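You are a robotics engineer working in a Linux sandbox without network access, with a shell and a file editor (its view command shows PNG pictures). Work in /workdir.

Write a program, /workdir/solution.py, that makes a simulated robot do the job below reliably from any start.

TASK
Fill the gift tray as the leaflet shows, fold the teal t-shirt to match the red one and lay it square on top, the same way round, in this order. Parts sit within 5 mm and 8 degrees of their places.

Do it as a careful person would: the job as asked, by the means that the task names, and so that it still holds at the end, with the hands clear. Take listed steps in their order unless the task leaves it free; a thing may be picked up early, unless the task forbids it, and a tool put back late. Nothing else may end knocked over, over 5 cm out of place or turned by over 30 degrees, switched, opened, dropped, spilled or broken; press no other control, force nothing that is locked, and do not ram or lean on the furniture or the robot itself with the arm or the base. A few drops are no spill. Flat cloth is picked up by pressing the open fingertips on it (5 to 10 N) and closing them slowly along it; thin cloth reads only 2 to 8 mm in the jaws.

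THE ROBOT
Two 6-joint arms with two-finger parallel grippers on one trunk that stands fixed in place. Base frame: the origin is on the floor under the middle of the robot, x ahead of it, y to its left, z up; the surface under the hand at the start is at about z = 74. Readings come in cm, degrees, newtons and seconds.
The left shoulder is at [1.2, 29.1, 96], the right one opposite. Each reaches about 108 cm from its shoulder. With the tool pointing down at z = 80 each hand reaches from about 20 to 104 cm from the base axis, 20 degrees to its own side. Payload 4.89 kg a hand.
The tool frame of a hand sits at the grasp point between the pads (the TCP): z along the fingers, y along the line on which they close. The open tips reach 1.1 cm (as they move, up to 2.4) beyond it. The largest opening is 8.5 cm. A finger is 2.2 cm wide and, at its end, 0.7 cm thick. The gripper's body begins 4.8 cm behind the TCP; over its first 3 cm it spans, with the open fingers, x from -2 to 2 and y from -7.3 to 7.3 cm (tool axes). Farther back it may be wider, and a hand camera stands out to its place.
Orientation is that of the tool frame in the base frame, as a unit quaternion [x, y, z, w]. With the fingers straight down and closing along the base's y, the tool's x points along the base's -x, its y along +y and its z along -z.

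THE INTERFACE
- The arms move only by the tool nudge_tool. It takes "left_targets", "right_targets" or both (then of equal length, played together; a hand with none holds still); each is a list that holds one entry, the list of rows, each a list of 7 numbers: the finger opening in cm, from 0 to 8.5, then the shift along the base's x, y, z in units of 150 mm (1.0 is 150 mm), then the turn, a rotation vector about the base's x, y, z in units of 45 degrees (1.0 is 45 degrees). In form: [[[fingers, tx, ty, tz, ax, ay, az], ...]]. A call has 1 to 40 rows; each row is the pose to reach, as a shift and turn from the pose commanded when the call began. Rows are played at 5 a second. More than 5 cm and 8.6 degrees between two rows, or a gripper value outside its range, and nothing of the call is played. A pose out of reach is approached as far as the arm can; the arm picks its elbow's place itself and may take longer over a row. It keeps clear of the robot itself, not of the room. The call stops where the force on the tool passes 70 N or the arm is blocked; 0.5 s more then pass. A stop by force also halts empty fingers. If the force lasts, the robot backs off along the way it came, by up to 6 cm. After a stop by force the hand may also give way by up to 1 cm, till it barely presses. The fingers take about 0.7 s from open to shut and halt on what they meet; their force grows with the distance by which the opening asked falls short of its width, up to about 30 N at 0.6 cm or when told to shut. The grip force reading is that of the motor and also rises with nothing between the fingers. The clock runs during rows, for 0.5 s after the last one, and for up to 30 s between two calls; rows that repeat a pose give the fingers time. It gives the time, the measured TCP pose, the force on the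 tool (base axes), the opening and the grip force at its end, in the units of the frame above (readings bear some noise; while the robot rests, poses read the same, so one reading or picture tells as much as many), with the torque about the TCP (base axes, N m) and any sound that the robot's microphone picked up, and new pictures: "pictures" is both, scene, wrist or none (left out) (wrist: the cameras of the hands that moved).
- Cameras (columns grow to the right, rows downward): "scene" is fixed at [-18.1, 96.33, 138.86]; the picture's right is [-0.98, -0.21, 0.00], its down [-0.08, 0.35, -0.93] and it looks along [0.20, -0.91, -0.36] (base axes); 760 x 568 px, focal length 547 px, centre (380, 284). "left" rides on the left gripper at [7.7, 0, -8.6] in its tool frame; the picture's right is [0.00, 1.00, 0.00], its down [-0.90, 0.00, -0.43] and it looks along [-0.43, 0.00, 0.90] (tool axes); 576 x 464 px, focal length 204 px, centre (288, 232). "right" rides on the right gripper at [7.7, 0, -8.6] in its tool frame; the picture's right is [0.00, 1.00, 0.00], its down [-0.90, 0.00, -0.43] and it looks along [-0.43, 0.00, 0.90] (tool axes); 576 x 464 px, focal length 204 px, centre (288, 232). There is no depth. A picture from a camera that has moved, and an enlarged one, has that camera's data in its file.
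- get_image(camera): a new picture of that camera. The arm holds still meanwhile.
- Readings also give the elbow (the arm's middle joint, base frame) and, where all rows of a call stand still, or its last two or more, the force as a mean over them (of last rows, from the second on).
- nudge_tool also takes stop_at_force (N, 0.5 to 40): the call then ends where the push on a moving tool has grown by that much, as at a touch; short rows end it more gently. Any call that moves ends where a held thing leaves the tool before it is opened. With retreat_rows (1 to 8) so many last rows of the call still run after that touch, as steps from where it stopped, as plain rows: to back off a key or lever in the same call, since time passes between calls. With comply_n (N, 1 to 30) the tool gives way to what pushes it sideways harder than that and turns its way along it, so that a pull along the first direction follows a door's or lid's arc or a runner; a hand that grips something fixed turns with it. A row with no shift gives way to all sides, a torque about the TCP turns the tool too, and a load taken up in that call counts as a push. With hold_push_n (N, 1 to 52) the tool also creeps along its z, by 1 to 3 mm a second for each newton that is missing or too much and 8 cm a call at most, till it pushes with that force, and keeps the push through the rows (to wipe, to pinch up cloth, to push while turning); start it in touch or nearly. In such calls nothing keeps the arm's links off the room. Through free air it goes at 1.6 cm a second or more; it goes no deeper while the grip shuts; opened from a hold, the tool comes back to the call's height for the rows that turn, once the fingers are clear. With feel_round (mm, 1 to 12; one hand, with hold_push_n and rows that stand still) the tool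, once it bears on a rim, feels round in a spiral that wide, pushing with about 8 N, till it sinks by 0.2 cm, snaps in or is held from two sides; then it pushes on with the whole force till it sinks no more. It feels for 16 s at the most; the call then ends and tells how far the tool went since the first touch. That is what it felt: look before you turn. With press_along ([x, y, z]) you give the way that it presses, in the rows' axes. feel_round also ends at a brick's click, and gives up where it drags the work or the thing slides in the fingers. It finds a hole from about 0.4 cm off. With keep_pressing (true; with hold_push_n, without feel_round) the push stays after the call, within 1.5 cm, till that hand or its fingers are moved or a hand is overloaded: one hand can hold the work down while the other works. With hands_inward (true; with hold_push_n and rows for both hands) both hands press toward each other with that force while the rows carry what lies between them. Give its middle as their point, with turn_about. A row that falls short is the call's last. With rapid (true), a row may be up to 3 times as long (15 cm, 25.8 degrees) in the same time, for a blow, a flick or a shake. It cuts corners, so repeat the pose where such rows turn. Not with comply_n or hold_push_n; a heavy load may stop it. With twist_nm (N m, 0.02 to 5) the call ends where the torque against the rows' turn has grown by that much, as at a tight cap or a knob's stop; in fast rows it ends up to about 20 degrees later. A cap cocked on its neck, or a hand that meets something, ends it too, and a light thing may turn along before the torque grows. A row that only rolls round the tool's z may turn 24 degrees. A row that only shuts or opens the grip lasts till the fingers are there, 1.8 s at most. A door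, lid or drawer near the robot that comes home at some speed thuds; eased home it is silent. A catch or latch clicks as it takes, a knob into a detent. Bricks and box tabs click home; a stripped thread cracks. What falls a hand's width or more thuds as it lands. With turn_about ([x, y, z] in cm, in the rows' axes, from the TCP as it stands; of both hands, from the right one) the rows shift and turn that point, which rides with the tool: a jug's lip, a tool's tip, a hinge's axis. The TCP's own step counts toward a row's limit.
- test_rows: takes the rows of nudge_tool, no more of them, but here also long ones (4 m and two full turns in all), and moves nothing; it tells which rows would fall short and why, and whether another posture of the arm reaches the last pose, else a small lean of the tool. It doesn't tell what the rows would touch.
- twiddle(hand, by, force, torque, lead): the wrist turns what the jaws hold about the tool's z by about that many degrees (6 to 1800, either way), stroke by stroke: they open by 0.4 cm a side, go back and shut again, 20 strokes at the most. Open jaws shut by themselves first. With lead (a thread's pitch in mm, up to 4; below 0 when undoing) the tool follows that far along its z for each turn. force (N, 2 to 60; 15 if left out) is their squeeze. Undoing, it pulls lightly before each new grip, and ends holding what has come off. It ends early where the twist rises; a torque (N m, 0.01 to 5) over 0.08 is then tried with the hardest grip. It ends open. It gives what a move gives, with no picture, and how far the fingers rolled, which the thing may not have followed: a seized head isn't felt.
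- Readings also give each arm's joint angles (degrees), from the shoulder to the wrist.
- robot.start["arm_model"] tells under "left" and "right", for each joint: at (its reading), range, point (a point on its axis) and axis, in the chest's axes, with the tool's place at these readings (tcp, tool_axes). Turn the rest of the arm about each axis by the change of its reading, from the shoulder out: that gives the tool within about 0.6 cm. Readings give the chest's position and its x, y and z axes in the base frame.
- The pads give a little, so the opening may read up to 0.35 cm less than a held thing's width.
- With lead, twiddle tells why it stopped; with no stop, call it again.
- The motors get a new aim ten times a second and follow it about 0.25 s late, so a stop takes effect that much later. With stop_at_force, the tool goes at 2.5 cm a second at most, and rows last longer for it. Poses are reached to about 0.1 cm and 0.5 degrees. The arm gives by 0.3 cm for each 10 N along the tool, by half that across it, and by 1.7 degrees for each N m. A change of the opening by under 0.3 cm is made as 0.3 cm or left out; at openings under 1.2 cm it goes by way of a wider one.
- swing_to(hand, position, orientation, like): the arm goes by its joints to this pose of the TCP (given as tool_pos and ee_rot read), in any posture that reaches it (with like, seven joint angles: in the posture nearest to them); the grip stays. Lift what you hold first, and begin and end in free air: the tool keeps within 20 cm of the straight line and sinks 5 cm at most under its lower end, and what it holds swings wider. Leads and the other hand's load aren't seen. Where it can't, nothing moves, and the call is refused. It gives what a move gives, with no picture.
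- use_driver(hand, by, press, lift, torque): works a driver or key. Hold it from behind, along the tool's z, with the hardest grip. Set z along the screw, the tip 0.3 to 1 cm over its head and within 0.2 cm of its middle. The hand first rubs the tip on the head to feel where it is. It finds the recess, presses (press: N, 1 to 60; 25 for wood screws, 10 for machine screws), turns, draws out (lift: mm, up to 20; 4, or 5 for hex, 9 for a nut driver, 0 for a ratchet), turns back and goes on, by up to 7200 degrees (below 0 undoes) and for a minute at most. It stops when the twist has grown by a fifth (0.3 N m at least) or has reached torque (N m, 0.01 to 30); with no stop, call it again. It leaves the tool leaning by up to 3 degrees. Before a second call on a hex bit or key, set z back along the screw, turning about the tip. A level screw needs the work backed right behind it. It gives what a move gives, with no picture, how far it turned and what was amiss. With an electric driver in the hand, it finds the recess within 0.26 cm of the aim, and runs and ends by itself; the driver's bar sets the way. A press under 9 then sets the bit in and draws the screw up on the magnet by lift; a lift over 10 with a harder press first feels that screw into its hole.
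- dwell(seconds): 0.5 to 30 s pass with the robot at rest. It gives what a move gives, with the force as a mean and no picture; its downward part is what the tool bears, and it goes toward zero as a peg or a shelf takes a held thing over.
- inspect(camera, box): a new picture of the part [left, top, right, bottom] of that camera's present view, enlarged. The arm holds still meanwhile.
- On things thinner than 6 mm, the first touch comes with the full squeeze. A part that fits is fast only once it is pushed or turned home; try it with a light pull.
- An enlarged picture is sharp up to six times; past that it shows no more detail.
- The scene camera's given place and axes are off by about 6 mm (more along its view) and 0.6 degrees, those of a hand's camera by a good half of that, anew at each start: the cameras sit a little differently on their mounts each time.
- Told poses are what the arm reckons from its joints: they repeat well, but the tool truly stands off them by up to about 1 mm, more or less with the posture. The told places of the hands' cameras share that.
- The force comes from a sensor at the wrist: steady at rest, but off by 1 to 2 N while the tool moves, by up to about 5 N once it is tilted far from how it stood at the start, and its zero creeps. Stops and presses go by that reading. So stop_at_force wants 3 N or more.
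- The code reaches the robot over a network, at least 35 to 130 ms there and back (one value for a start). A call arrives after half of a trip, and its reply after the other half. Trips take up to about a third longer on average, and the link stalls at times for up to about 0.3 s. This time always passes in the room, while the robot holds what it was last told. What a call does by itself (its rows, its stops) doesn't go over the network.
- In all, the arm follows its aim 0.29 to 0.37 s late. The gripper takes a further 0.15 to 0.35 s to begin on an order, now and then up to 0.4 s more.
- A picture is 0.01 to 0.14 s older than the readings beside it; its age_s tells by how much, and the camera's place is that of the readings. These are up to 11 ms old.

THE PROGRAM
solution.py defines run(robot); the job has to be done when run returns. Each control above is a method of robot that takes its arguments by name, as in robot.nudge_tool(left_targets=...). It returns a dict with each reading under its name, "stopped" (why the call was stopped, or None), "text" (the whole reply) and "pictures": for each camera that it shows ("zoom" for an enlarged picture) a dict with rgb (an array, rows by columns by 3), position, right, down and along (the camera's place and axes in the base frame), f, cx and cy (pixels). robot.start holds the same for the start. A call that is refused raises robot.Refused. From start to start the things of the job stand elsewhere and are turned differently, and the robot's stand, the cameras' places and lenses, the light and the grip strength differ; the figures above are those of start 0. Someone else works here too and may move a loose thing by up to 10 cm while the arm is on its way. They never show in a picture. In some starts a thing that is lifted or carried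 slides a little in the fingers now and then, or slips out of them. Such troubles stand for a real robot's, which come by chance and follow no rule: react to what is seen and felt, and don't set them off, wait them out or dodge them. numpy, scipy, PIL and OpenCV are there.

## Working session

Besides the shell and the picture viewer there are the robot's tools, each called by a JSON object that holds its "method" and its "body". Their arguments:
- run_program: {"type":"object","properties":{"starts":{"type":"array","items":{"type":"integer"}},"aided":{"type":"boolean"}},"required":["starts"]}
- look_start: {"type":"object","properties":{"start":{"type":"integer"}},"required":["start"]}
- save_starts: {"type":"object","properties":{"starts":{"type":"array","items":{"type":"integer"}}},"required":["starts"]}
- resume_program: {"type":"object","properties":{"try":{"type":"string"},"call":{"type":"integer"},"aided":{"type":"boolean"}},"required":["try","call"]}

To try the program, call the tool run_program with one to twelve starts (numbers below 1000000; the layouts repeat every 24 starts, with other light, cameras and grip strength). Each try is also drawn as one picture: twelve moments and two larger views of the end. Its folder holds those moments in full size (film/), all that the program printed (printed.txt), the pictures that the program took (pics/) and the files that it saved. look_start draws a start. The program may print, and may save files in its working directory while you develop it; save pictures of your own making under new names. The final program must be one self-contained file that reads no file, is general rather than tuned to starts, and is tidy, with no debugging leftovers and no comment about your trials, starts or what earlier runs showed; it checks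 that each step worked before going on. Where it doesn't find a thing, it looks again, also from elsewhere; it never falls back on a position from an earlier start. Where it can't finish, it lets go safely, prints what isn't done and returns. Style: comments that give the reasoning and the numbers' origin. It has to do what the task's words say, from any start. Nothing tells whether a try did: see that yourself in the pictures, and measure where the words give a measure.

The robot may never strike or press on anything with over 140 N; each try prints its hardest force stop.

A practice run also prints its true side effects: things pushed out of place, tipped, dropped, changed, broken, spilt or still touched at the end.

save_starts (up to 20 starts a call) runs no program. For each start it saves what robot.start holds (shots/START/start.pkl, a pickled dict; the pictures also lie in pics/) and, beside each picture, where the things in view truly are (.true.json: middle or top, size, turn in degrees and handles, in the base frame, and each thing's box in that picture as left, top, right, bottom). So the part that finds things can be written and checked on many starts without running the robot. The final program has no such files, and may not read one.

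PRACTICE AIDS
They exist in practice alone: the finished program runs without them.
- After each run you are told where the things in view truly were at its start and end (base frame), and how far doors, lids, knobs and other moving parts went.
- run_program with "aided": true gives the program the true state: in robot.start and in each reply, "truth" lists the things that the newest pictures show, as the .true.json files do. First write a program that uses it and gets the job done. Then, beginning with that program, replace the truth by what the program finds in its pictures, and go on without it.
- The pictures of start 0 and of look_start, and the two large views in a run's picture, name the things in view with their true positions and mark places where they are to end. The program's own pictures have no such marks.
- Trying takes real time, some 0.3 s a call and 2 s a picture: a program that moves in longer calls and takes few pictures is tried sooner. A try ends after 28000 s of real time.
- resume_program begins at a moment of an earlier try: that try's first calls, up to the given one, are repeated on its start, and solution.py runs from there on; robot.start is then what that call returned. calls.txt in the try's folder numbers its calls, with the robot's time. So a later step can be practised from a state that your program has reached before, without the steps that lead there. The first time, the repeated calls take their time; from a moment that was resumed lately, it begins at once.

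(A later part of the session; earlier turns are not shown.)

```bash
cd /workdir; cat src/a_base.py src/b_tray.py
```

```text
"""Fill the gift tray, then fold the teal t-shirt and lay it on the red one.

Lengths are in cm, angles in degrees, places in the base frame.  Everything is
found with the two hand cameras, since the fixed camera is often blocked.
"""
import cv2
import numpy as np
from scipy import ndimage
from scipy.optimize import least_squares
from scipy.spatial import cKDTree
from scipy.spatial.transform import Rotation

TABLE = 74.0                                   # given height of the table top
SIDE = {'left': 1, 'right': -1}                # sign of y on each hand's side
OTHER = {'left': 'right', 'right': 'left'}
ARM_FOOT = {'left': (6.0, 42.0), 'right': (6.0, -42.0)}   # first joint's axis, from the arm model
UPRIGHT_REACH = 90.0     # the arm model gives 92.6 from that axis with the fingers straight down
OPEN = 8.5
CAMERA_ARM = 7.7         # the camera stands this far behind the fingers of an upright hand


class GiveUp(Exception):
    """A step cannot be finished; the text says why."""


def unit(angle):
    return np.array([np.cos(np.radians(angle)), np.sin(np.radians(angle))])


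def bearing(vector):
    return float(np.degrees(np.arctan2(vector[1], vector[0])))


def wrap(angle, period=360):
    return (angle + period / 2) % period - period / 2


def turned(points, angle):
    c, s = unit(angle)
    return np.asarray(points, float) @ np.array([[c, s], [-s, c]])


def placed(points, frame):
    """Points of a plane frame (x, y, turn) in the base frame."""
    return turned(points, frame[2]) + frame[:2]


def local(points, frame):
    return turned(np.asarray(points, float) - frame[:2], -frame[2])


def at_height(points, z):
    points = np.asarray(points, float)
    return np.concatenate([points, np.broadcast_to(z, points.shape[:-1])[..., None]], -1)


def norm(vectors):
    return np.linalg.norm(vectors, axis=-1)


# ------------------------------------------------------------------ moving

def tip_length(opening):
    """How far the fingertips reach past the TCP: they swing on a linkage (felt on the table)."""
    return float(np.interp(opening, [0, 2, 4, 6, OPEN], [2.45, 2.48, 2.31, 1.93, 1.16]))


def pose(xyz, yaw, opening, lean=(0, 0)):
    """A hand's pose.  At yaw 0 the jaws close along y and the camera is on the robot's side;
    lean is the direction and angle by which the fingers point away from straight down."""
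    return np.array([*xyz, yaw, *lean, opening], float)


def leaning(lean):
    return Rotation.from_rotvec([lean[1], -lean[0], 0], degrees=True)


def rotation(p):
    return leaning(p[4:6]) * Rotation.from_euler('z', p[3], degrees=True) * Rotation.from_quat([0, 1, 0, 0])


def changed(p, up=0.0, opening=None):
    return pose(p[:3] + (0, 0, up), p[3], p[6] if opening is None else opening, p[4:6])


def radius(hand, xy):
    return float(norm(np.subtract(xy[:2], ARM_FOOT[hand])))


def outward(hand, xy):
    return bearing(np.subtract(xy[:2], ARM_FOOT[hand]))


def tip_pose(tip, yaw, opening, lean=(0, 0)):
    """The pose that puts the middle of the fingertips at a point."""
    p = pose(tip, yaw, opening, lean)
    p[:3] -= rotation(p).apply([0, 0, tip_length(opening)])
    return p


def tip_of(p):
    return p[:3] + rotation(p).apply([0, 0, tip_length(p[6])])


def spare_reach(hand, p):
    """How much of the arm's length is left over at a pose; the link lengths are the arm model's."""
    along = rotation(p).apply([0, 0, 1])
    wrist = p[:3] - 24.2 * along - (*ARM_FOOT[hand], 96)
    out = np.sqrt(max(wrist[:2] @ wrist[:2] - 13.3 ** 2, 1))      # the wrist lies beside the arm's plane
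    ahead = unit(bearing(wrist) + SIDE[hand] * bearing((out, 13.3)))
    return 81.7 - norm((out, wrist[2]) - 10 * unit(bearing((along[:2] @ ahead, along[2])) + 90))


def reaching(hand, tip, yaw, opening=0.0, least=0, lean=(0, 0)):
    """Fingertips at a point, with the hand leaning farther outward only as the reach calls for."""
    poses = (tip_pose(tip, yaw, opening, lean + more * unit(outward(hand, tip)))
             for more in range(least, int(86 - norm(lean)), 2))
    return max(poses, key=lambda p: min(spare_reach(hand, p), 0.8))


def drawn_in(hand, p):
    """A pose on the way, moved towards the arm's foot if it is a little too far."""
    return pose(p[:3] - at_height(unit(outward(hand, p)), 0) * 1.2 * max(0.3 - spare_reach(hand, p), 0), p[3], p[6], p[4:6])


class Rig:
    """The robot, driven in absolute poses."""
    MAX_ROWS, MAX_TURN = 40, 8.3               # the interface allows 40 rows of 8.6 degrees

    def __init__(self, robot):
        self.robot, self.now = robot, robot.start
        self.aim = {h: pose((0, 0, 0), 0, OPEN) for h in SIDE}
        self.mount = {h: np.zeros(6) for h in SIDE}      # error of each camera's told place
        for hand in SIDE:
            self.sync(hand)

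    def force(self, hand):
        return np.array(self.now[hand + '_ft_force'], float)

    def opening(self, hand):
        return self.now[hand + '_opening']

    def sync(self, hand):
        """Take the measured pose as the commanded one."""
        turn = Rotation.from_quat(self.now[hand + '_ee_rot'])
        along = turn.apply([0, 0, 1])
        lean = unit(bearing(along)) * np.degrees(np.arccos(np.clip(-along[2], -1, 1)))
        yaw = bearing((leaning(lean).inv() * turn).apply([-1, 0, 0]))
        old = self.aim[hand]
        self.aim[hand] = pose(self.now[hand + '_tool_pos'], old[3] + wrap(yaw - old[3]), old[6], lean)

    def targets(self, rows):
        """{hand: [pose, ...]} as the interface wants it: shifts and turns from the present aim."""
        def row(start, p):
            turn = (rotation(p) * rotation(start).inv()).as_rotvec(degrees=True)
            return [float(np.clip(p[6], 0, OPEN)), *((p[:3] - start[:3]) / 15).tolist(), *(turn / 45).tolist()]

        return {hand + '_targets': [[row(self.aim[hand], p) for p in poses]] for hand, poses in rows.items()}

    def can(self, rows):
        """Whether these poses are in reach with the arms clear of each other."""
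        return not any('fall short' in key for key in self.robot.test_rows(**self.targets(rows)))

    def play(self, rows, **options):
        """Play {hand: [pose, ...]}, one pose a row.  False if the motion was cut short."""
        for first in range(0, max(map(len, rows.values())), self.MAX_ROWS):
            chunk = {hand: poses[first:first + self.MAX_ROWS] for hand, poses in rows.items()}
            self.now = self.robot.nudge_tool(**self.targets(chunk), **options)
            short = self.now['stopped'] or any('out of reach' in key for key in self.now)
            for hand, poses in rows.items():
                before, self.aim[hand] = self.aim[hand], poses[:first + self.MAX_ROWS][-1].copy()
                if short:
                    self.aim[hand][3] = (before[3] + self.aim[hand][3]) / 2
                    self.sync(hand)
            if short:
                return False
        return True

    def move(self, goals, step=4.5, hold=0, **options):
        """Go through {hand: pose or [pose, ...]}; both hands pass their n-th poses together."""
        goals = {h: np.atleast_2d(g) for h, g in goals.items()}
        most = self.MAX_TURN * (3 if options.get('rapid') else 1)
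        rows = {h: [self.aim[h]] for h in goals}
        for k in range(max(map(len, goals.values()))):
            ends = {h: g[min(k, len(g) - 1)] for h, g in goals.items()}
            spans = [ends[h] - rows[h][-1] for h in goals]
            count = int(np.ceil(max(max(norm(d[:3]) / step, self.sweep(d) / most, 1) for d in spans)))
            for hand in goals:
                leg = np.linspace(rows[hand][-1], ends[hand], count + 1)[1:]
                leg[:, 6] = ends[hand][6]
                rows[hand] += [drawn_in(hand, p) for p in leg[:-1]] + [leg[-1]]
        return self.play({h: r[1:] + [r[-1]] * hold for h, r in rows.items()}, **options)

    @staticmethod
    def sweep(span):
        """Upper bound of the turn that a change of yaw and lean makes."""
        return abs(span[3]) + norm(span[4:6])

    def look(self, hand, box=None):
        if norm(self.force(hand)) < 4:         # free and at rest, so the reading is the true aim
            self.sync(hand)
        if box is None:
            return View(self.robot.get_image(camera=hand)['pictures'][hand], self.mount[hand])
        return View(self.robot.inspect(camera=hand, box=box)['pictures']['zoom'], self.mount[hand])

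    def zoom(self, hand, view, points):
        """An enlarged picture of the part of a view that holds these points."""
        pixels = view.project(points)
        size = np.array(view.rgb.shape[1::-1])
        half = np.minimum((np.ptp(pixels, axis=0) / size).max(), 1) * size / 2
        middle = np.clip((pixels.min(0) + pixels.max(0)) / 2, half, size - half)
        return self.look(hand, [int(v) for v in (*(middle - half), *(middle + half))])


# ------------------------------------------------------------------ seeing

class View:
    """A picture with its camera, corrected by the camera's mounting error."""

    def __init__(self, picture, mount):
        self.picture, self.rgb = picture, picture['rgb']
        told = np.column_stack([picture[k] for k in ('right', 'down', 'along')])
        self.place = np.asarray(picture['position']) + told @ mount[:3]
        self.axes = told @ Rotation.from_rotvec(mount[3:], degrees=True).as_matrix()
        self.focal, self.centre = picture['f'], np.array([picture['cx'], picture['cy']]) - 0.5

    def project(self, points):
        seen = (np.asarray(points, float) - self.place) @ self.axes
        return self.centre + self.focal * seen[..., :2] / np.maximum(seen[..., 2:], 0.1)

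    def ground(self, pixels, z):
        """Where the rays of these pixels meet the height z."""
        rays = at_height((np.asarray(pixels, float) - self.centre) / self.focal, 1.0) @ self.axes.T
        length = (z - self.place[2]) / np.minimum(rays[..., 2], -0.05)
        return self.place[:2] + rays[..., :2] * length[..., None]

    def sample(self, image, points, outside=0.0):
        """Values of an image of this view at a two-dimensional array of points."""
        pixels = self.project(points).astype(np.float32)
        return cv2.remap(image, pixels[..., 0], pixels[..., 1], cv2.INTER_LINEAR,
                         borderMode=cv2.BORDER_CONSTANT, borderValue=(outside,) * 4)

    def colours(self):
        """Hue angle, strength and red brightness of each pixel, relative to the grey table.

        Logarithms of channel ratios do not change with shade, and a colour cast only shifts them.
        """
        logs = np.log(cv2.GaussianBlur(self.rgb, (3, 3), 0.6).astype(np.float32) + 4)
        red, blue = logs[..., 0] - logs[..., 1], logs[..., 2] - logs[..., 1]
        grey = np.hypot(red - 0.05, blue + 0.08) < 0.3
        if grey.any():
            grey &= logs[..., 1] >= np.median(logs[..., 1][grey])
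            red, blue = red - np.median(red[grey]), blue - np.median(blue[grey])
            logs = logs - np.median(logs[..., 1][grey])
        return np.degrees(np.arctan2(blue, red)), np.hypot(red, blue), logs[..., 0]

    def mask(self, colour, slack=1.0):
        hue, spread, least = COLOURS[colour]
        angle, strength, _ = self.colours()
        return ((abs(wrap(angle - hue)) < spread * slack) & (strength > least / slack)).astype(np.uint8)


# Hue, its spread and least strength, as View.colours measures them on the things themselves.
# Card and floor have a hue of -53 and a strength under 0.48, which the limits leave out.
# From close by the strap's leather has a bluish sheen, which takes its hue up to -15.
COLOURS = {'yellow': (-76, 15, 0.62), 'purple': (50, 28, 0.3), 'green': (-124, 20, 0.4),
           'rust': (-33, 14, 0.44), 'leather': (-29, 18, 0.42),
           'red': (-3, 14, 0.55), 'teal': (178, 30, 0.45)}


def grid(centre, half, cell):
    """Points of a top view; its rows run along x and its columns along y."""
    xs, ys = (np.arange(-h, h + cell / 2, cell) + c for c, h in zip(centre, np.broadcast_to(half, 2)))
    return np.stack(np.meshgrid(xs, ys, indexing='ij'), -1)


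def blobs(mask):
    """The connected patches of a mask, largest first."""
    count, labels, stats, _ = cv2.connectedComponentsWithStats(mask.astype(np.uint8))
    return [labels == k for k in 1 + np.argsort(-stats[1:count, cv2.CC_STAT_AREA])[:12]]


def ring(centre, size, z):
    return at_height(np.array([unit(a) for a in range(0, 360, 30)]) * size + centre[:2], z)


# ------------------------------------------------------------------ the tray and its parts

# The tray's frame has its origin in the tray's middle and x towards the shirts' collars.
# These sizes are measured in top views of the tray.
TRAY_HALF = np.array([19.25, 12.5])
INSERT_TOP, POCKET_FLOOR, RIM_TOP = TABLE + 4.2, TABLE + 3.6, TABLE + 4.5
INSERT_MIDDLE, INSERT_END = np.array([-13.3, 0.0]), -7.5
PILE_MIDDLE, PILE_SIZE, PILE_TOP = np.array([5.5, 0.0]), np.array([22.9, 18.9]), TABLE + 2.45

ANGLES = np.arange(0, 360, 5)
CIRCLE = np.array([unit(a) for a in ANGLES])
# Outlines from above.  A part's x axis points to the purse's stud or to the strap's outer end.
BANGLE = 2.65 * CIRCLE
PURSE = np.array([np.sign(c) * (1.55, 2.45) + 0.35 * c for c in turned(CIRCLE, 2.5)])
COIL_AXIS = np.array([-0.11, 0.11])            # the spiral's axis is off the middle of its outline
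COIL = CIRCLE * (2.72 - 0.46 * (-ANGLES[:, None] % 360) / 360) + COIL_AXIS


class Part:
    """A kind of part, and the pocket and turn that the leaflet gives it."""

    def __init__(self, name, colour, outline, height, pocket, pocket_size, turn):
        self.name, self.colour, self.outline, self.height = name, colour, outline, height
        self.pocket, self.pocket_size, self.turn = np.array(pocket), np.array(pocket_size), turn

    def home(self, tray):
        return np.array([*placed(self.pocket, tray), tray[2] + (self.turn or 0)])


# The leaflet's step 2 fills the back row and its step 3 the front row.
PARTS = [Part('purple bracelet', 'purple', BANGLE, 1.8, (-11.15, -8.65), (5.72, 5.72), None),
         Part('leather strap', 'rust', COIL, 2.2, (-11.15, 0), (5.72, 5.72), 90),
         Part('yellow bracelet', 'yellow', BANGLE, 1.8, (-11.15, 8.65), (5.72, 5.72), None),
         Part('red purse', 'rust', PURSE, 1.9, (-16.58, -4.63), (4.14, 6.04), 180),
         Part('green purse', 'green', PURSE, 1.9, (-16.58, 4.63), (4.14, 6.04), 180)]


def insert_edges():
    """Short pieces of the insert's edges: middle, direction to the pale side, and is it a pocket's."""
    pieces = []
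    for part in PARTS:
        for out in (np.array(d) for d in ((1, 0), (-1, 0), (0, 1), (0, -1))):
            for along in (-0.22, 0.22):
                pieces.append((*(part.pocket + (out / 2 + along * out[::-1]) * part.pocket_size), *out, 1))
    for y in np.linspace(-10, 10, 7):
        pieces += [(INSERT_END, y, -1, 0, 0), (0.25 - TRAY_HALF[0], y, 1, 0, 0)]
    for x in np.linspace(-17, -10, 4):
        pieces += [(x, side * (TRAY_HALF[1] - 0.25), 0, -side, 0) for side in (1, -1)]
    pieces = np.array(pieces)
    return pieces[:, :2], pieces[:, 2:4], pieces[:, 4] > 0


EDGE_MIDDLES, EDGE_NORMALS, EDGE_OF_POCKET = insert_edges()


def edge_contrast(view, tray, offsets):
    """For each edge piece and offset across it, how much paler its pale side is."""
    pale = np.log(cv2.GaussianBlur(view.rgb[..., 2], (3, 3), 0.7).astype(np.float32) + 8)
    tint = view.colours()[1]
    across = EDGE_MIDDLES[:, None] + offsets[:, None] * EDGE_NORMALS[:, None]

    def mean(image, shift):
        rows = [across + shift * EDGE_NORMALS[:, None] + along * EDGE_NORMALS[:, None, ::-1]
                for along in np.linspace(-0.7, 0.7, 7)]
        return np.mean([view.sample(image, at_height(placed(r, tray), INSERT_TOP), np.nan) for r in rows], 0)

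    contrast = np.nan_to_num(mean(pale, 0.07) - mean(pale, -0.07))
    # A part that stands in the way has an edge too, but one side of it is coloured.
    hidden = (mean(tint, 0.25) > 0.25) | (EDGE_OF_POCKET[:, None] & (mean(tint, -0.15) > 0.4))
    return np.where(hidden, 0, np.minimum(contrast, 1.5))


def seek_insert(view, tray):
    """The tray's frame near a rough one: where most of the insert's edges agree."""
    offsets = np.arange(-3.5, 3.51, 0.05)
    shifts = grid((0, 0), 2.5, 0.1).reshape(-1, 2)
    columns = np.rint((shifts @ EDGE_NORMALS.T - offsets[0]) / 0.05).astype(int)
    best = -1, tray
    for turn in tray[2] + np.arange(-8, 8.1, 2):
        frame = np.array([*(placed(INSERT_MIDDLE, tray) - turned(INSERT_MIDDLE, turn)), turn])
        contrast = ndimage.maximum_filter1d(np.clip(edge_contrast(view, frame, offsets), 0, 0.25), 5)
        scores = contrast[np.arange(len(contrast)), columns].sum(1)
        if scores.max() > best[0]:
            best = scores.max(), np.array([*placed(shifts[scores.argmax()], frame), turn])
    return best[1]


def fit_insert(views, tray, mount, calibrate=False):
    """Fit the tray's frame to the insert's edges, and with views from several sides the
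    camera's mounting error too.  Returns both and the share of edge pieces that fit."""
    state = np.concatenate([tray, mount])
    free = 9 if calibrate else 3
    for window in (0.7, 0.4, 0.25):
        offsets, found = np.arange(-window, window, 0.02), []
        for view in views:
            view = View(view.picture, state[3:])
            contrast = edge_contrast(view, state[:3], offsets)
            seen = contrast.max(1) > 0.08
            points = EDGE_MIDDLES + offsets[contrast.argmax(1)][:, None] * EDGE_NORMALS
            found.append((view, seen, view.project(at_height(placed(points[seen], state[:3]), INSERT_TOP))))

        def misfit(values):
            trial = np.concatenate([values, state[free:]])
            gaps = [((local(View(view.picture, trial[3:]).ground(pixels, INSERT_TOP), trial[:3])
                      - EDGE_MIDDLES[seen]) * EDGE_NORMALS[seen]).sum(1) / 0.06 for view, seen, pixels in found]
            return np.concatenate(gaps + [trial[3:] / 0.4])    # mounts are off by about 0.4 cm and degrees

        fit = least_squares(misfit, state[:free], loss='soft_l1')
        state[:free] = fit.x
    return state[:3], state[3:], np.sum(abs(fit.fun[:-6]) < 2) / len(views) / len(EDGE_MIDDLES)


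def find_pile(view):
    """A rough frame of the tray from the red shirt in it, or None."""
    points, cell = grid((88, -40), (30, 50), 0.25), 0.25
    red = view.sample(view.mask('red'), at_height(points, PILE_TOP))
    for blob in blobs(cv2.morphologyEx(red, cv2.MORPH_OPEN, np.ones((5, 5), np.uint8)))[:1]:
        middle, size, turn = cv2.minAreaRect(points[blob].astype(np.float32))
        if blob.sum() * cell ** 2 > 0.6 * PILE_SIZE.prod() and norm(np.sort(size)[::-1] - PILE_SIZE) < 4:
            turn = wrap(turn + (0 if size[0] > size[1] else 90), 180)
            return np.array([*(middle - turned(PILE_MIDDLE, turn)), turn])
    return None


def find_table_edge(view):
    """The x of the table's near edge: the wooden floor is tinted and the table is not."""
    points = grid((64, -18), (12, 18), 0.2)
    tint = np.median(view.sample(view.colours()[1], at_height(points, TABLE), 1.0), axis=1)
    return points[np.argmax(np.cumsum(np.minimum(tint, 0.4) - 0.2)), 0, 0]


def floor_under(xy, tray):
    """The height on which a part at this place stands."""
    x, y = local(xy[:2], tray)
    if abs(x) > TRAY_HALF[0] or abs(y) > TRAY_HALF[1]:
        return TABLE
    if any(norm((x, y) - part.pocket) < 0.45 for part in PARTS):
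        return POCKET_FLOOR
    return INSERT_TOP if x < INSERT_END else PILE_TOP


def spot_parts(view, tray, table_edge):
    """Rough places of the parts in a wide view: {part: xy}."""
    points, cell = grid((84, -22), (28, 52), 0.15), 0.15
    in_tray = (abs(local(points, tray)) < TRAY_HALF).all(-1)
    spots = at_height(points, np.where(in_tray, INSERT_TOP, TABLE) + 1.2)
    brightness = view.sample(view.colours()[2], spots)
    # The red shirt's print, the ribbon reels beyond the tray and the floor have the parts' colours too.
    wrong = ((abs(local(points, tray) - PILE_MIDDLE) < (7, 6)).all(-1)
             | (local(points, tray)[..., 1] < -TRAY_HALF[1] - 6) | (points[..., 0] < table_edge + 0.6))
    best = {}
    for colour in {part.colour for part in PARTS}:
        mask = (view.sample(view.mask(colour) * 255, spots) > 100) & ~wrong
        gap = 5 if colour == 'rust' else 9     # a bracelet's thin ring may show gaps
        mask = cv2.morphologyEx(mask.astype(np.uint8), cv2.MORPH_CLOSE, np.ones((gap, gap), np.uint8))
        for blob in blobs(mask):
            middle, size, _ = cv2.minAreaRect(points[blob].astype(np.float32))
            area = blob.sum() * cell ** 2
            if area < (8 if colour in ('rust', 'green') else 2.5) or min(size) < 3 or max(size) > 9:
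                continue
            kinds = [part for part in PARTS if part.colour == colour]
            if colour == 'rust':       # the purse's red is about as bright as the table, the strap's under half
                kinds = kinds[1:] if np.median(brightness[blob]) > -0.58 else kinds[:1]
            best.setdefault(kinds[0], np.array(middle))
    return best


def still_there(view, part, frame, floor):
    """Whether a slanting view shows the part's colour all round the rim of its top."""
    rim = at_height(placed(0.94 * part.outline, frame), floor + part.height - 0.2)
    return view.sample(cv2.dilate(view.mask(part.colour, 1.6), np.ones((3, 3))), rim[None]).mean() > 0.85


def fit_part(view, part, guess, floor):
    """Fit a part's frame to its outline, from a guess within about 1.5 cm.  None if it isn't there."""
    mask = view.mask('leather' if part.outline is COIL else part.colour)
    mask = cv2.morphologyEx(mask, cv2.MORPH_OPEN, np.ones((2, 2), np.uint8))
    mask[rows, columns] = norm(view.ground(np.c_[columns, rows], floor + part.height * 0.7) - guess) < 4.8
    patches = blobs(cv2.morphologyEx(mask, cv2.MORPH_CLOSE, np.ones((5, 5), np.uint8)))
    if not patches or patches[0].sum() < 150:
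        return None
    top = floor + part.height - 0.1            # the edges are rounded by about 0.1 cm
    hull = cv2.convexHull(np.argwhere(patches[0])[:, ::-1].astype(np.float32))[:, 0]
    extent = (view.ground(hull, top) @ CIRCLE.T).max(0)

    def misfit(values):
        """How far the picture's outline reaches past the model's in each direction."""
        rim = placed(part.outline, values)
        foot = view.ground(view.project(at_height(rim, floor + 0.3)), top)
        return extent - (np.vstack([rim, foot]) @ CIRCLE.T).max(0) - values[3]

    middle = 2 * extent @ CIRCLE / len(CIRCLE)
    turns = [0] if part.turn is None else range(0, 360, 45)
    fit = min((least_squares(misfit, [*middle, turn, 0], loss='soft_l1', f_scale=0.04, x_scale=[1, 1, 30, 1])
               for turn in turns), key=lambda f: f.cost)
    if np.percentile(abs(fit.fun), 70) > 0.1 or abs(fit.x[3]) > 0.25:
        return None
    frame = np.array([*fit.x[:2], wrap(fit.x[2])])
    if part.outline is PURSE:
        # The outline is the same both ways round; the brass stud sits 0.9 cm off the middle.
        gold = view.mask('yellow').astype(np.float32)
        studs = [view.sample(gold, at_height(placed(grid((x, 0), 0.5, 0.05), frame), top + 0.2)).mean()
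                 for x in (0.9, -0.9)]
        if max(studs) < 0.05:
            return None
        frame[2] += 180 * np.argmax(studs)
    if part.outline is COIL:
        # The strap's end is a step of one thickness in the outline.  A dark seam runs along the
        # middle of that thickness, so the reddest point across it counts.
        angles, redness = frame[2] + np.arange(-30, 30, 0.25), view.colours()[1]
        band = np.array([[unit(a) * r for a in angles] for r in np.arange(2.44, 2.7, 0.03)]) + placed(COIL_AXIS, frame)
        along = view.sample(redness, at_height(band, top + 0.1)).max(0)
        step = ndimage.gaussian_filter1d(along, 6, order=1)
        frame[2] = angles[np.argmin(step)]
    return frame
```

```bash
cd /workdir; cat src/c_fill.py src/d_shirt.py
```

```text
PARK = {hand: pose((66, 36 * side, 106), 0, OPEN) for hand, side in SIDE.items()}
GRIP_HEIGHT = 1.1      # fingertips above a part's foot: in a pocket they then clear the tray's rim
CARRY_FOOT = RIM_TOP + 2.3                     # clears the tallest part in its pocket by 1 cm


def over(hand, xy, z, yaw=0, opening=OPEN):
    """The upright pose that puts the camera above xy, or as near to it as the arm reaches."""
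    tcp = xy[:2] + CAMERA_ARM * unit(yaw)
    tcp -= max(radius(hand, tcp) - (UPRIGHT_REACH - 2), 0) * unit(outward(hand, tcp))
    return drawn_in(hand, pose((*tcp, z), yaw, opening))


class Filler:
    """Finds the tray and puts the parts into it."""

    def __init__(self, rig):
        self.rig, self.tray, self.table_edge = rig, None, None
        self.spots, self.cloth = {}, np.zeros((0, 2))

    def travel(self, hand, goal):
        """Go to a pose by way of a height that is above the tray and the heap of cloth."""
        start = self.rig.aim[hand]
        level = max(min(start[2], goal[2]), TABLE + 12)
        self.rig.move({hand: [changed(start, max(level - start[2], 0)), changed(goal, max(level - goal[2], 0)), goal]},
                      hold=1)

    def insert_view(self, z, yaw=0):
        middle = placed(INSERT_MIDDLE, self.tray)
        self.travel('right', over('right', middle, z, yaw, self.rig.aim['right'][6]))
        return self.rig.zoom('right', self.rig.look('right'), ring(middle, 15, INSERT_TOP))

    def find_tray(self):
        """Find the tray by the red shirt in it, then exactly by its insert."""
        for place in ((80, -48, 108), (82, -62, 112), (80, -28, 116)):
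            self.travel('right', pose(place, 0, self.rig.aim['right'][6]))
            rough = find_pile(self.rig.look('right'))
            if rough is not None:
                self.tray = rough
                if self.refit_tray():
                    return
        raise GiveUp('the tray was not found')

    def refit_tray(self):
        view = self.insert_view(98)
        tray, _, share = fit_insert([view], seek_insert(view, self.tray), self.rig.mount['right'])
        if share > 0.35:
            self.tray = tray
        return share > 0.35

    def calibrate(self):
        """Views from three sides tell the camera's mounting error, which is more than a pocket's play."""
        for _ in range(3):
            self.find_tray()
            views = [self.insert_view(z, yaw) for z, yaw in ((100, 0), (92, 90), (88, 0), (92, -90))]
            tray, mount, share = fit_insert(views, self.tray, np.zeros(6), calibrate=True)
            if share > 0.55:
                self.tray, self.rig.mount['right'] = tray, mount
                return
        raise GiveUp('the views of the tray do not agree')

    def tray_stayed(self, view):
        """Whether a view at hand still shows the tray where it was; if not, find it anew."""
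        tray, _, share = fit_insert([view], self.tray, self.rig.mount['right'])
        if share > 0.22 and norm(placed(INSERT_MIDDLE, tray) - placed(INSERT_MIDDLE, self.tray)) < 0.35:
            return True
        self.follow_tray()
        return False

    def follow_tray(self):
        if not self.refit_tray():
            self.find_tray()

    def slide_tray(self, goal):
        """Draw the tray over the table by its left wall, until it stands at the frame goal."""
        def at(frame, z, opening):
            return tip_pose((*placed((0, TRAY_HALF[1]), frame), z), frame[2], opening)

        rig, low = self.rig, RIM_TOP - 1.8
        for _ in range(5):
            self.follow_tray()
            if norm(self.tray[:2] - goal[:2]) < 1 and abs(self.tray[2] - goal[2]) < 3:
                return
            self.travel('right', at(self.tray, RIM_TOP + 1.5, 1.8))
            if rig.move({'right': at(self.tray, low, 1.8)}, step=0.5, stop_at_force=5):
                rig.move({'right': at(self.tray, low, 0)}, hold=1)
                # It is turned where its corners clear both the leaflet and the folded shirt.
                turning = [np.array([self.table_edge + 14, -36, frame[2]]) for frame in (self.tray, goal)]
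                way = turning * int(abs(self.tray[2] - goal[2]) > 20) + [goal]
                rig.move({'right': [at(frame, low, 0) for ends in zip([self.tray] + way, way)
                                    for frame in np.linspace(*ends, 4)[1:]]}, step=2.5, hold=1)
                self.tray = np.array([*placed((0, -TRAY_HALF[1]), rig.aim['right'][[0, 1, 3]]), rig.aim['right'][3]])
                rig.move({'right': changed(rig.aim['right'], opening=1.8)}, hold=1)
            rig.move({'right': changed(rig.aim['right'], 6)})
        raise GiveUp('the tray could not be moved')

    def survey(self, wanted):
        """Look over the table, from one place after another, until the wanted part shows."""
        for place in ((82, -22, 108), (80, -50, 104), (78, 2, 112), (88, -32, 100), (70, -30, 96)):
            self.travel('right', pose(place, 0, OPEN))
            view = self.rig.look('right')
            if self.table_edge is None:
                self.table_edge = find_table_edge(view)
            close = self.rig.zoom('right', view, ring(place - np.array([3, 0, 0]), 26, TABLE))
            for seen in (close, view):
                self.spots.update(spot_parts(seen, self.tray, self.table_edge))
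            self.cloth = view.ground(np.argwhere(view.mask('teal'))[::9, ::-1], TABLE + 2)
            if wanted in self.spots:
                return self.spots[wanted]
        raise GiveUp(f'the {wanted.name} was not found')

    def measure(self, hand, part, xy):
        """A part's frame, seen from straight above it, or None if it is not there."""
        floor = floor_under(xy, self.tray)
        self.travel(hand, over(hand, xy, floor + 13))
        view = self.rig.zoom(hand, self.rig.look(hand), ring(xy, 4.5, floor + part.height))
        frame = fit_part(view, part, xy[:2], floor)
        if frame is not None and floor_under(frame, self.tray) != floor:
            frame = fit_part(view, part, frame[:2], floor_under(frame, self.tray))
        return frame

    def room(self, part, frame, yaw):
        """The gap between the open fingers round a part and whatever else stands near, up to 2 cm."""
        things = [ring(xy, 3, 0)[:, :2] for other, xy in self.spots.items() if other is not part] + [self.cloth]
        if floor_under(frame, self.tray) == TABLE:
            # The tray's wall is higher than a part, where the fingers' linkage is 1 cm wider.
            things.append(placed([(x, TRAY_HALF[1] + 1) for x in np.arange(-20, 20.0)], self.tray))
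        closing = unit(yaw + 90)
        half = np.ptp(turned(part.outline, frame[2]) @ closing) / 2
        fingers = [frame[:2] + s * (half + 1.2) * closing + t * unit(yaw) for s in (1, -1) for t in (0.8, -0.8)]
        return min(2.0, *(norm(np.vstack(things) - finger).min(initial=9) for finger in fingers))

    def choose_grip(self, hand, part, frame, goal):
        """The hand's yaw for picking and the turn it then makes: most room first, least twist second."""
        if part.outline is PURSE:              # flat sides only
            yaws = wrap(frame[2] + np.arange(0, 360, 90))
        elif part.outline is COIL:             # no pad on the strap's end
            yaws = wrap(frame[2] + np.r_[-50:51:10, 130:231:10])
        else:
            yaws = np.arange(-90, 91, 10)

        def merit(yaw, turn):
            there = np.array([*goal[:2], frame[2] + turn])
            twist = max(abs(yaw - outward(hand, frame)), abs(yaw + turn - outward(hand, goal)))
            # The wrist turns by 175 degrees either way from about 12 degrees off the outward direction.
            return min(self.room(part, frame, yaw), self.room(part, there, yaw + turn)) - twist / 300 - 9 * (twist > 158)

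        turn = wrap(goal[2] - frame[2])
        options = [(yaw, -yaw if part.turn is None else t) for yaw in yaws for t in (turn, turn - 360 * np.sign(turn))]
        return max(options, key=lambda option: merit(*option))

    def carry(self, hand, part, frame, goal_of, floor_there):
        """Pick a part up and set it down at goal_of(); returns None if it was not brought there,
        else whether it went all the way down."""
        rig, floor = self.rig, floor_under(frame, self.tray)
        yaw, turn = self.choose_grip(hand, part, frame, goal_of())
        closing = unit(yaw + 90)
        across = turned(part.outline, frame[2]) @ closing
        width, offset = np.ptp(across), closing * (across.max() + across.min()) / 2
        rise = GRIP_HEIGHT + tip_length(width)
        grip = pose((*(frame[:2] + offset), floor + rise), yaw, width + 1.6)

        # Someone may have moved the part while the arm came, so look once more from just above.
        self.travel(hand, changed(grip, 3.0))
        if not still_there(rig.look(hand), part, frame, floor):
            return None
        if not rig.move({hand: grip}, step=0.5, hold=1, stop_at_force=6):
            return None
        squeeze = width - 0.8                  # 0.6 cm short of the width gives the full grip
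        rig.move({hand: changed(grip, opening=squeeze)}, hold=1)

        def held():
            return abs(rig.opening(hand) - width) < 0.6

        def at_goal(foot):
            return pose((*(goal_of()[:2] + turned(offset, turn)), foot + rise), yaw + turn, squeeze)

        foot = max(CARRY_FOOT, floor + 3)
        if held():
            rig.move({hand: [changed(grip, foot - floor, squeeze), at_goal(foot)]}, step=3.5, hold=1)
        if held() and floor_there != TABLE and not self.tray_stayed(rig.look(hand)) and held():
            self.travel(hand, at_goal(foot))
        if not held():
            return None
        rig.move({hand: at_goal(floor_there + 1.6)}, step=1.5, hold=1)
        down = rig.move({hand: at_goal(floor_there + 0.05)}, step=0.25, hold=1, stop_at_force=4)
        rig.move({hand: changed(rig.aim[hand], opening=width + 1.0)}, hold=2)
        return down

    def hand_over(self, part, xy):
        """Have the left hand bring a part that lies beyond the right hand's reach."""
        taken = np.vstack([self.cloth] + [spot for other, spot in self.spots.items() if other is not part])
        free = max(grid((self.table_edge + 11, 0), (4, 10), 2).reshape(-1, 2), key=lambda p: norm(taken - p).min())
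        self.travel('right', PARK['right'])
        frame = self.measure('left', part, xy)
        if frame is not None:
            self.carry('left', part, frame, lambda: np.array([*free, frame[2]]), TABLE)
        self.travel('left', PARK['left'])

    def seated(self, part, frame, down=True):
        """The task allows 5 mm and 8 degrees.  A part that was not felt to go down may ride on the
        pocket's rim, so it passes only well within the pocket's play."""
        if frame is None:
            return False
        play = 0.38 if down else (part.pocket_size - np.ptp(turned(part.outline, part.turn or 0), axis=0)) / 2 - 0.04
        return ((abs(local(frame[:2], self.tray) - part.pocket) < play).all()
                and (part.turn is None or abs(wrap(frame[2] - part.home(self.tray)[2])) < 5))

    def fit(self, part):
        """Bring one part into its pocket, and look that it sits there."""
        frame = None
        for _ in range(8):
            if frame is None:
                xy = self.spots[part] if part in self.spots else self.survey(part)
                del self.spots[part]
                if radius('right', xy) > UPRIGHT_REACH + 1:
                    self.hand_over(part, xy)
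                    continue
                frame = self.measure('right', part, xy)
            if frame is None:
                continue
            down = self.carry('right', part, frame, lambda: part.home(self.tray), POCKET_FLOOR)
            self.follow_tray()
            frame = None if down is None else self.measure('right', part, part.home(self.tray))
            if self.seated(part, frame, down):
                self.spots[part] = frame[:2]
                return
        raise GiveUp(f'the {part.name} is not in its pocket')

    def fill(self):
        self.rig.move({'left': PARK['left']})
        self.calibrate()
        self.survey(PARTS[0])
        for part in PARTS:
            self.fit(part)
        # A later part may have pushed an earlier one.
        for part in PARTS[:-1]:
            if not self.seated(part, self.measure('right', part, part.home(self.tray))):
                del self.spots[part]
                self.fit(part)


# ------------------------------------------------------------------ seeing the teal shirt

# The shirt's frame has its origin between the collar's two points, y across the shirt and
# x down to the hem.  The pattern is measured in top views of the shirt lying flat.
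COLLAR, SHOULDER, SLEEVE, CUFF, ARMPIT, HEM = (np.array(p) for p in (
    (0, 5.1), (4.6, 14.0), (11.7, 25.4), (20.0, 20.1), (18.6, 16.2), (43.3, 15.5)))
HALF_PATTERN = np.array([(1.7, 0), (1.25, 2.8), COLLAR, SHOULDER, SLEEVE, CUFF, ARMPIT, HEM])
CELL = 0.25
CLOTH_GRID = grid((85, -15), (42, 65), CELL)
FINGER_ROWS = 0.12                             # fingers hide the picture from here down (in focal lengths)


def resampled(polygon, step):
    """Evenly spaced points round a polygon, and the outward normals there."""
    if cv2.contourArea(polygon.astype(np.float32), oriented=True) < 0:
        polygon = polygon[::-1]
    closed = np.vstack([polygon, polygon[:1]])
    run = np.r_[0, np.cumsum(norm(np.diff(closed, axis=0)))]
    at = np.linspace(0, run[-1], max(int(run[-1] / step), 8), endpoint=False)
    points = np.column_stack([np.interp(at, run, column) for column in closed.T])
    along = np.roll(points, -1, 0) - np.roll(points, 1, 0)
    return points, along[:, ::-1] * (1, -1) / np.maximum(norm(along), 1e-6)[:, None]


PATTERN, PATTERN_NORMALS = resampled(np.vstack([HALF_PATTERN, HALF_PATTERN[:0:-1] * (1, -1)]), 1.0)


def open_side(frame):
    """The sign, in the shirt's frame, of the side that is farther from the robot."""
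    return 1 if unit(frame[2] + 90)[0] > 0 else -1


def print_mask(view):
    """The print, which is on the front only: white and yellow with teal all round.  Sheen on a
    wrinkle is pale too, but stays bluish."""
    hue, strength, brightness = view.colours()
    teal = cv2.morphologyEx(view.mask('teal'), cv2.MORPH_OPEN, np.ones((2, 2), np.uint8))
    inside = ndimage.binary_fill_holes(cv2.morphologyEx(teal, cv2.MORPH_CLOSE, np.ones((11, 11), np.uint8)))
    inside = ndimage.binary_erosion(inside, iterations=3)
    return (inside & (strength * np.cos(np.radians(hue)) > -0.2) & (brightness > -0.8)).astype(np.uint8)


class Cloth:
    """The teal shirt from above.  Later views only add what the fingers or the frame hide in the first."""

    def __init__(self, views, z=TABLE + 0.4):
        points = at_height(CLOTH_GRID, z)
        teal, self.print, known = np.zeros((3, *points.shape[:2]), bool)
        for view in views:
            teal |= ~known & (view.sample(view.mask('teal') * 255, points) > 127)
            self.print |= ~known & (view.sample(print_mask(view) * 255, points) > 127)
            clear = np.zeros(view.rgb.shape[:2], np.uint8)
            clear[2:int(view.centre[1] + FINGER_ROWS * view.focal), 2:-2] = 1
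            known |= view.sample(clear, points) > 0
        patches = blobs(cv2.morphologyEx((teal | self.print).astype(np.uint8), cv2.MORPH_CLOSE, np.ones((3, 3), np.uint8)))
        if not patches or patches[0].sum() * CELL ** 2 < 60:
            raise GiveUp('the teal shirt was not found')
        self.mask = ndimage.binary_fill_holes(patches[0])
        self.print &= self.mask
        self.points, self.area = CLOTH_GRID[self.mask], self.mask.sum() * CELL ** 2
        border = max(cv2.findContours(self.mask.astype(np.uint8), cv2.RETR_EXTERNAL, cv2.CHAIN_APPROX_NONE)[0], key=len)
        border = CLOTH_GRID[border[:, 0, 1], border[:, 0, 0]]
        self.rim, self.normals = resampled(ndimage.gaussian_filter1d(border, 1.2, axis=0, mode='wrap'), 0.5)
        self.tree = cKDTree(self.rim)
        self.nearest = self.tree.query(CLOTH_GRID[::2, ::2])[1]

    def cells(self, points, every=1):
        index = np.rint((points - CLOTH_GRID[0, 0]) / (CELL * every)).astype(int)
        index = np.clip(index, 0, (np.array(self.mask.shape) - 1) // every)
        return index[..., 0], index[..., 1]

    def covers(self, points):
        return self.mask[self.cells(points)]

    def agreement(self, points, normals, slack):
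        """For pattern points laid on the table: 1 on an edge that faces the same way, down to 0."""
        index = self.nearest[self.cells(points, 2)]
        gap = points - self.rim[index]
        across = abs((gap * self.normals[index]).sum(-1))
        facing = (normals * self.normals[index]).sum(-1)
        return np.clip(1.5 - across / slack, 0, 1) * np.clip((facing - 0.8) / 0.1, 0, 1) * (norm(gap) < slack + 0.6)

    def settle(self, frame, use):
        """Refine a frame of the pattern on the edges that agree with it."""
        for slack in (1.2, 0.9, 0.7, 0.6):
            points = placed(PATTERN[use], frame)
            weight = self.agreement(points, turned(PATTERN_NORMALS[use], frame[2]), slack)
            index, middle = self.tree.query(points)[1], points.mean(0)
            normals, arms = self.normals[index], points - middle
            rows = np.c_[normals, (arms[:, 0] * normals[:, 1] - arms[:, 1] * normals[:, 0]) / 20] * weight[:, None]
            gaps = ((self.rim[index] - points) * normals).sum(1) * weight
            step = np.linalg.solve(rows.T @ rows + 0.3 * np.eye(3), rows.T @ gaps)
            turn = np.degrees(step[2] / 20)
            frame = np.array([*(middle + turned(frame[:2] - middle, turn) + step[:2]), frame[2] + turn])
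        return frame

    def match(self, use=slice(None), near=None):
        """Lay the pattern on the outline, if wished near a given frame.  Returns its frame and
        how well each pattern point agrees."""
        mine, span = self.rim[::3], 6          # chords of 9 cm along both outlines are laid on each other
        chords = np.roll(mine, -span, 0) - mine
        theirs = np.roll(PATTERN, -9, 0) - PATTERN
        i, j = np.nonzero(abs(norm(chords)[:, None] - norm(theirs)) < 0.6)
        spin = (chords[i] @ (1, 1j)) / (theirs[j] @ (1, 1j))
        spin /= abs(spin)
        shift = (mine + chords / 2)[i] @ (1, 1j) - spin * ((PATTERN + theirs / 2)[j] @ (1, 1j))
        points = spin[:, None] * (PATTERN[use][::2] @ (1, 1j)) + shift[:, None]
        normals = spin[:, None] * (PATTERN_NORMALS[use][::2] @ (1, 1j))
        rough = self.agreement(np.stack([points.real, points.imag], -1), np.stack([normals.real, normals.imag], -1), 1.2)
        frames = np.c_[shift.real, shift.imag, np.angle(spin, deg=True)][np.argsort(-rough.sum(1))]
        if near is not None:
            frames = np.vstack([near, frames[(norm(frames[:, :2] - near[:2]) < 9) & (abs(wrap(frames[:, 2] - near[2])) < 20)]])
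        frames = [self.settle(frame, use) for frame in frames[:40]]
        fits = [self.agreement(placed(PATTERN, f), turned(PATTERN_NORMALS, f[2]), 0.7) for f in frames]
        best = int(np.argmax([fit[use].sum() for fit in fits]))
        return frames[best], fits[best]

    def corners(self):
        """Tips of the outline: place, direction into the cloth, and likeness to a flat corner of the pattern."""
        def legs(count):
            return np.roll(self.rim, count, 0) - self.rim, np.roll(self.rim, -count, 0) - self.rim

        def angle(count):
            back, ahead = legs(count)
            return np.angle((back @ (1, 1j)) / (ahead @ (1, 1j)), deg=True) % 360

        near, far = angle(3), angle(8)
        blunt = near + far
        tips = np.nonzero((blunt == ndimage.minimum_filter1d(blunt, 11, mode='wrap')) & (far < max(140, far.min() + 20)))[0]
        back, ahead = legs(8)
        inward = back / norm(back)[:, None] + ahead / norm(ahead)[:, None]
        # A corner of the cloth is a sharp right angle between straight edges; a fold's end is round.
        likeness = np.clip(1.3 - abs(near - 100) / 35 - abs(far - 93) / 35 - (8 - norm(back) - norm(ahead)), 0, 1)
        return [(self.rim[k], bearing(inward[k]), likeness[k]) for k in tips]

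    def side_corners(self, frame, fit, side):
        """One side's sleeve tip and hem corner as (place, direction into the cloth, quality),
        or None.  Where a corner is not flat, the outline's nearest tip stands in for it."""
        found, tips = [], self.corners()
        for corner, inward in ((SLEEVE, -77), (HEM, -135)):
            point, inward = placed(corner * (1, side), frame), frame[2] + side * inward
            tip = min(tips, key=lambda c: norm(c[0] - point) + abs(wrap(c[1] - inward)) / 15)
            if fit[norm(PATTERN - corner * (1, side)) < 4].mean() > 0.75:
                found.append((point, inward, 1.0))
            elif norm(tip[0] - point) < 9 and abs(wrap(tip[1] - inward)) < 70:
                found.append((*tip[:2], 0.7 - norm(tip[0] - point) / 12))
        return found if len(found) == 2 else None

    def box(self, near):
        """The frame and size of the rectangle round the cloth, with its x axis near this direction."""
        turn = near + wrap(cv2.minAreaRect(self.rim.astype(np.float32))[2] - near, 90)
        # The least rectangle leans on single bumps, so its turn is refined on the straight sides.
        slants = wrap(np.degrees(np.arctan2(self.normals[:, 1], self.normals[:, 0])) - turn, 90)
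        turn += np.mean(slants[abs(slants) < 12])
        points = turned(self.rim, -turn)
        return np.array([*turned((points.min(0) + points.max(0)) / 2, turn), turn]), np.ptp(points, axis=0)

    def edge(self, frame, axis, sign, lanes):
        """How far the cloth reaches along an axis of a frame, in 2 cm wide lanes across that axis."""
        points = local(self.points, frame)
        return np.array([sign * np.max(sign * points[abs(points[:, 1 - axis] - lane) < 1, axis], initial=-99)
                         for lane in lanes])
```

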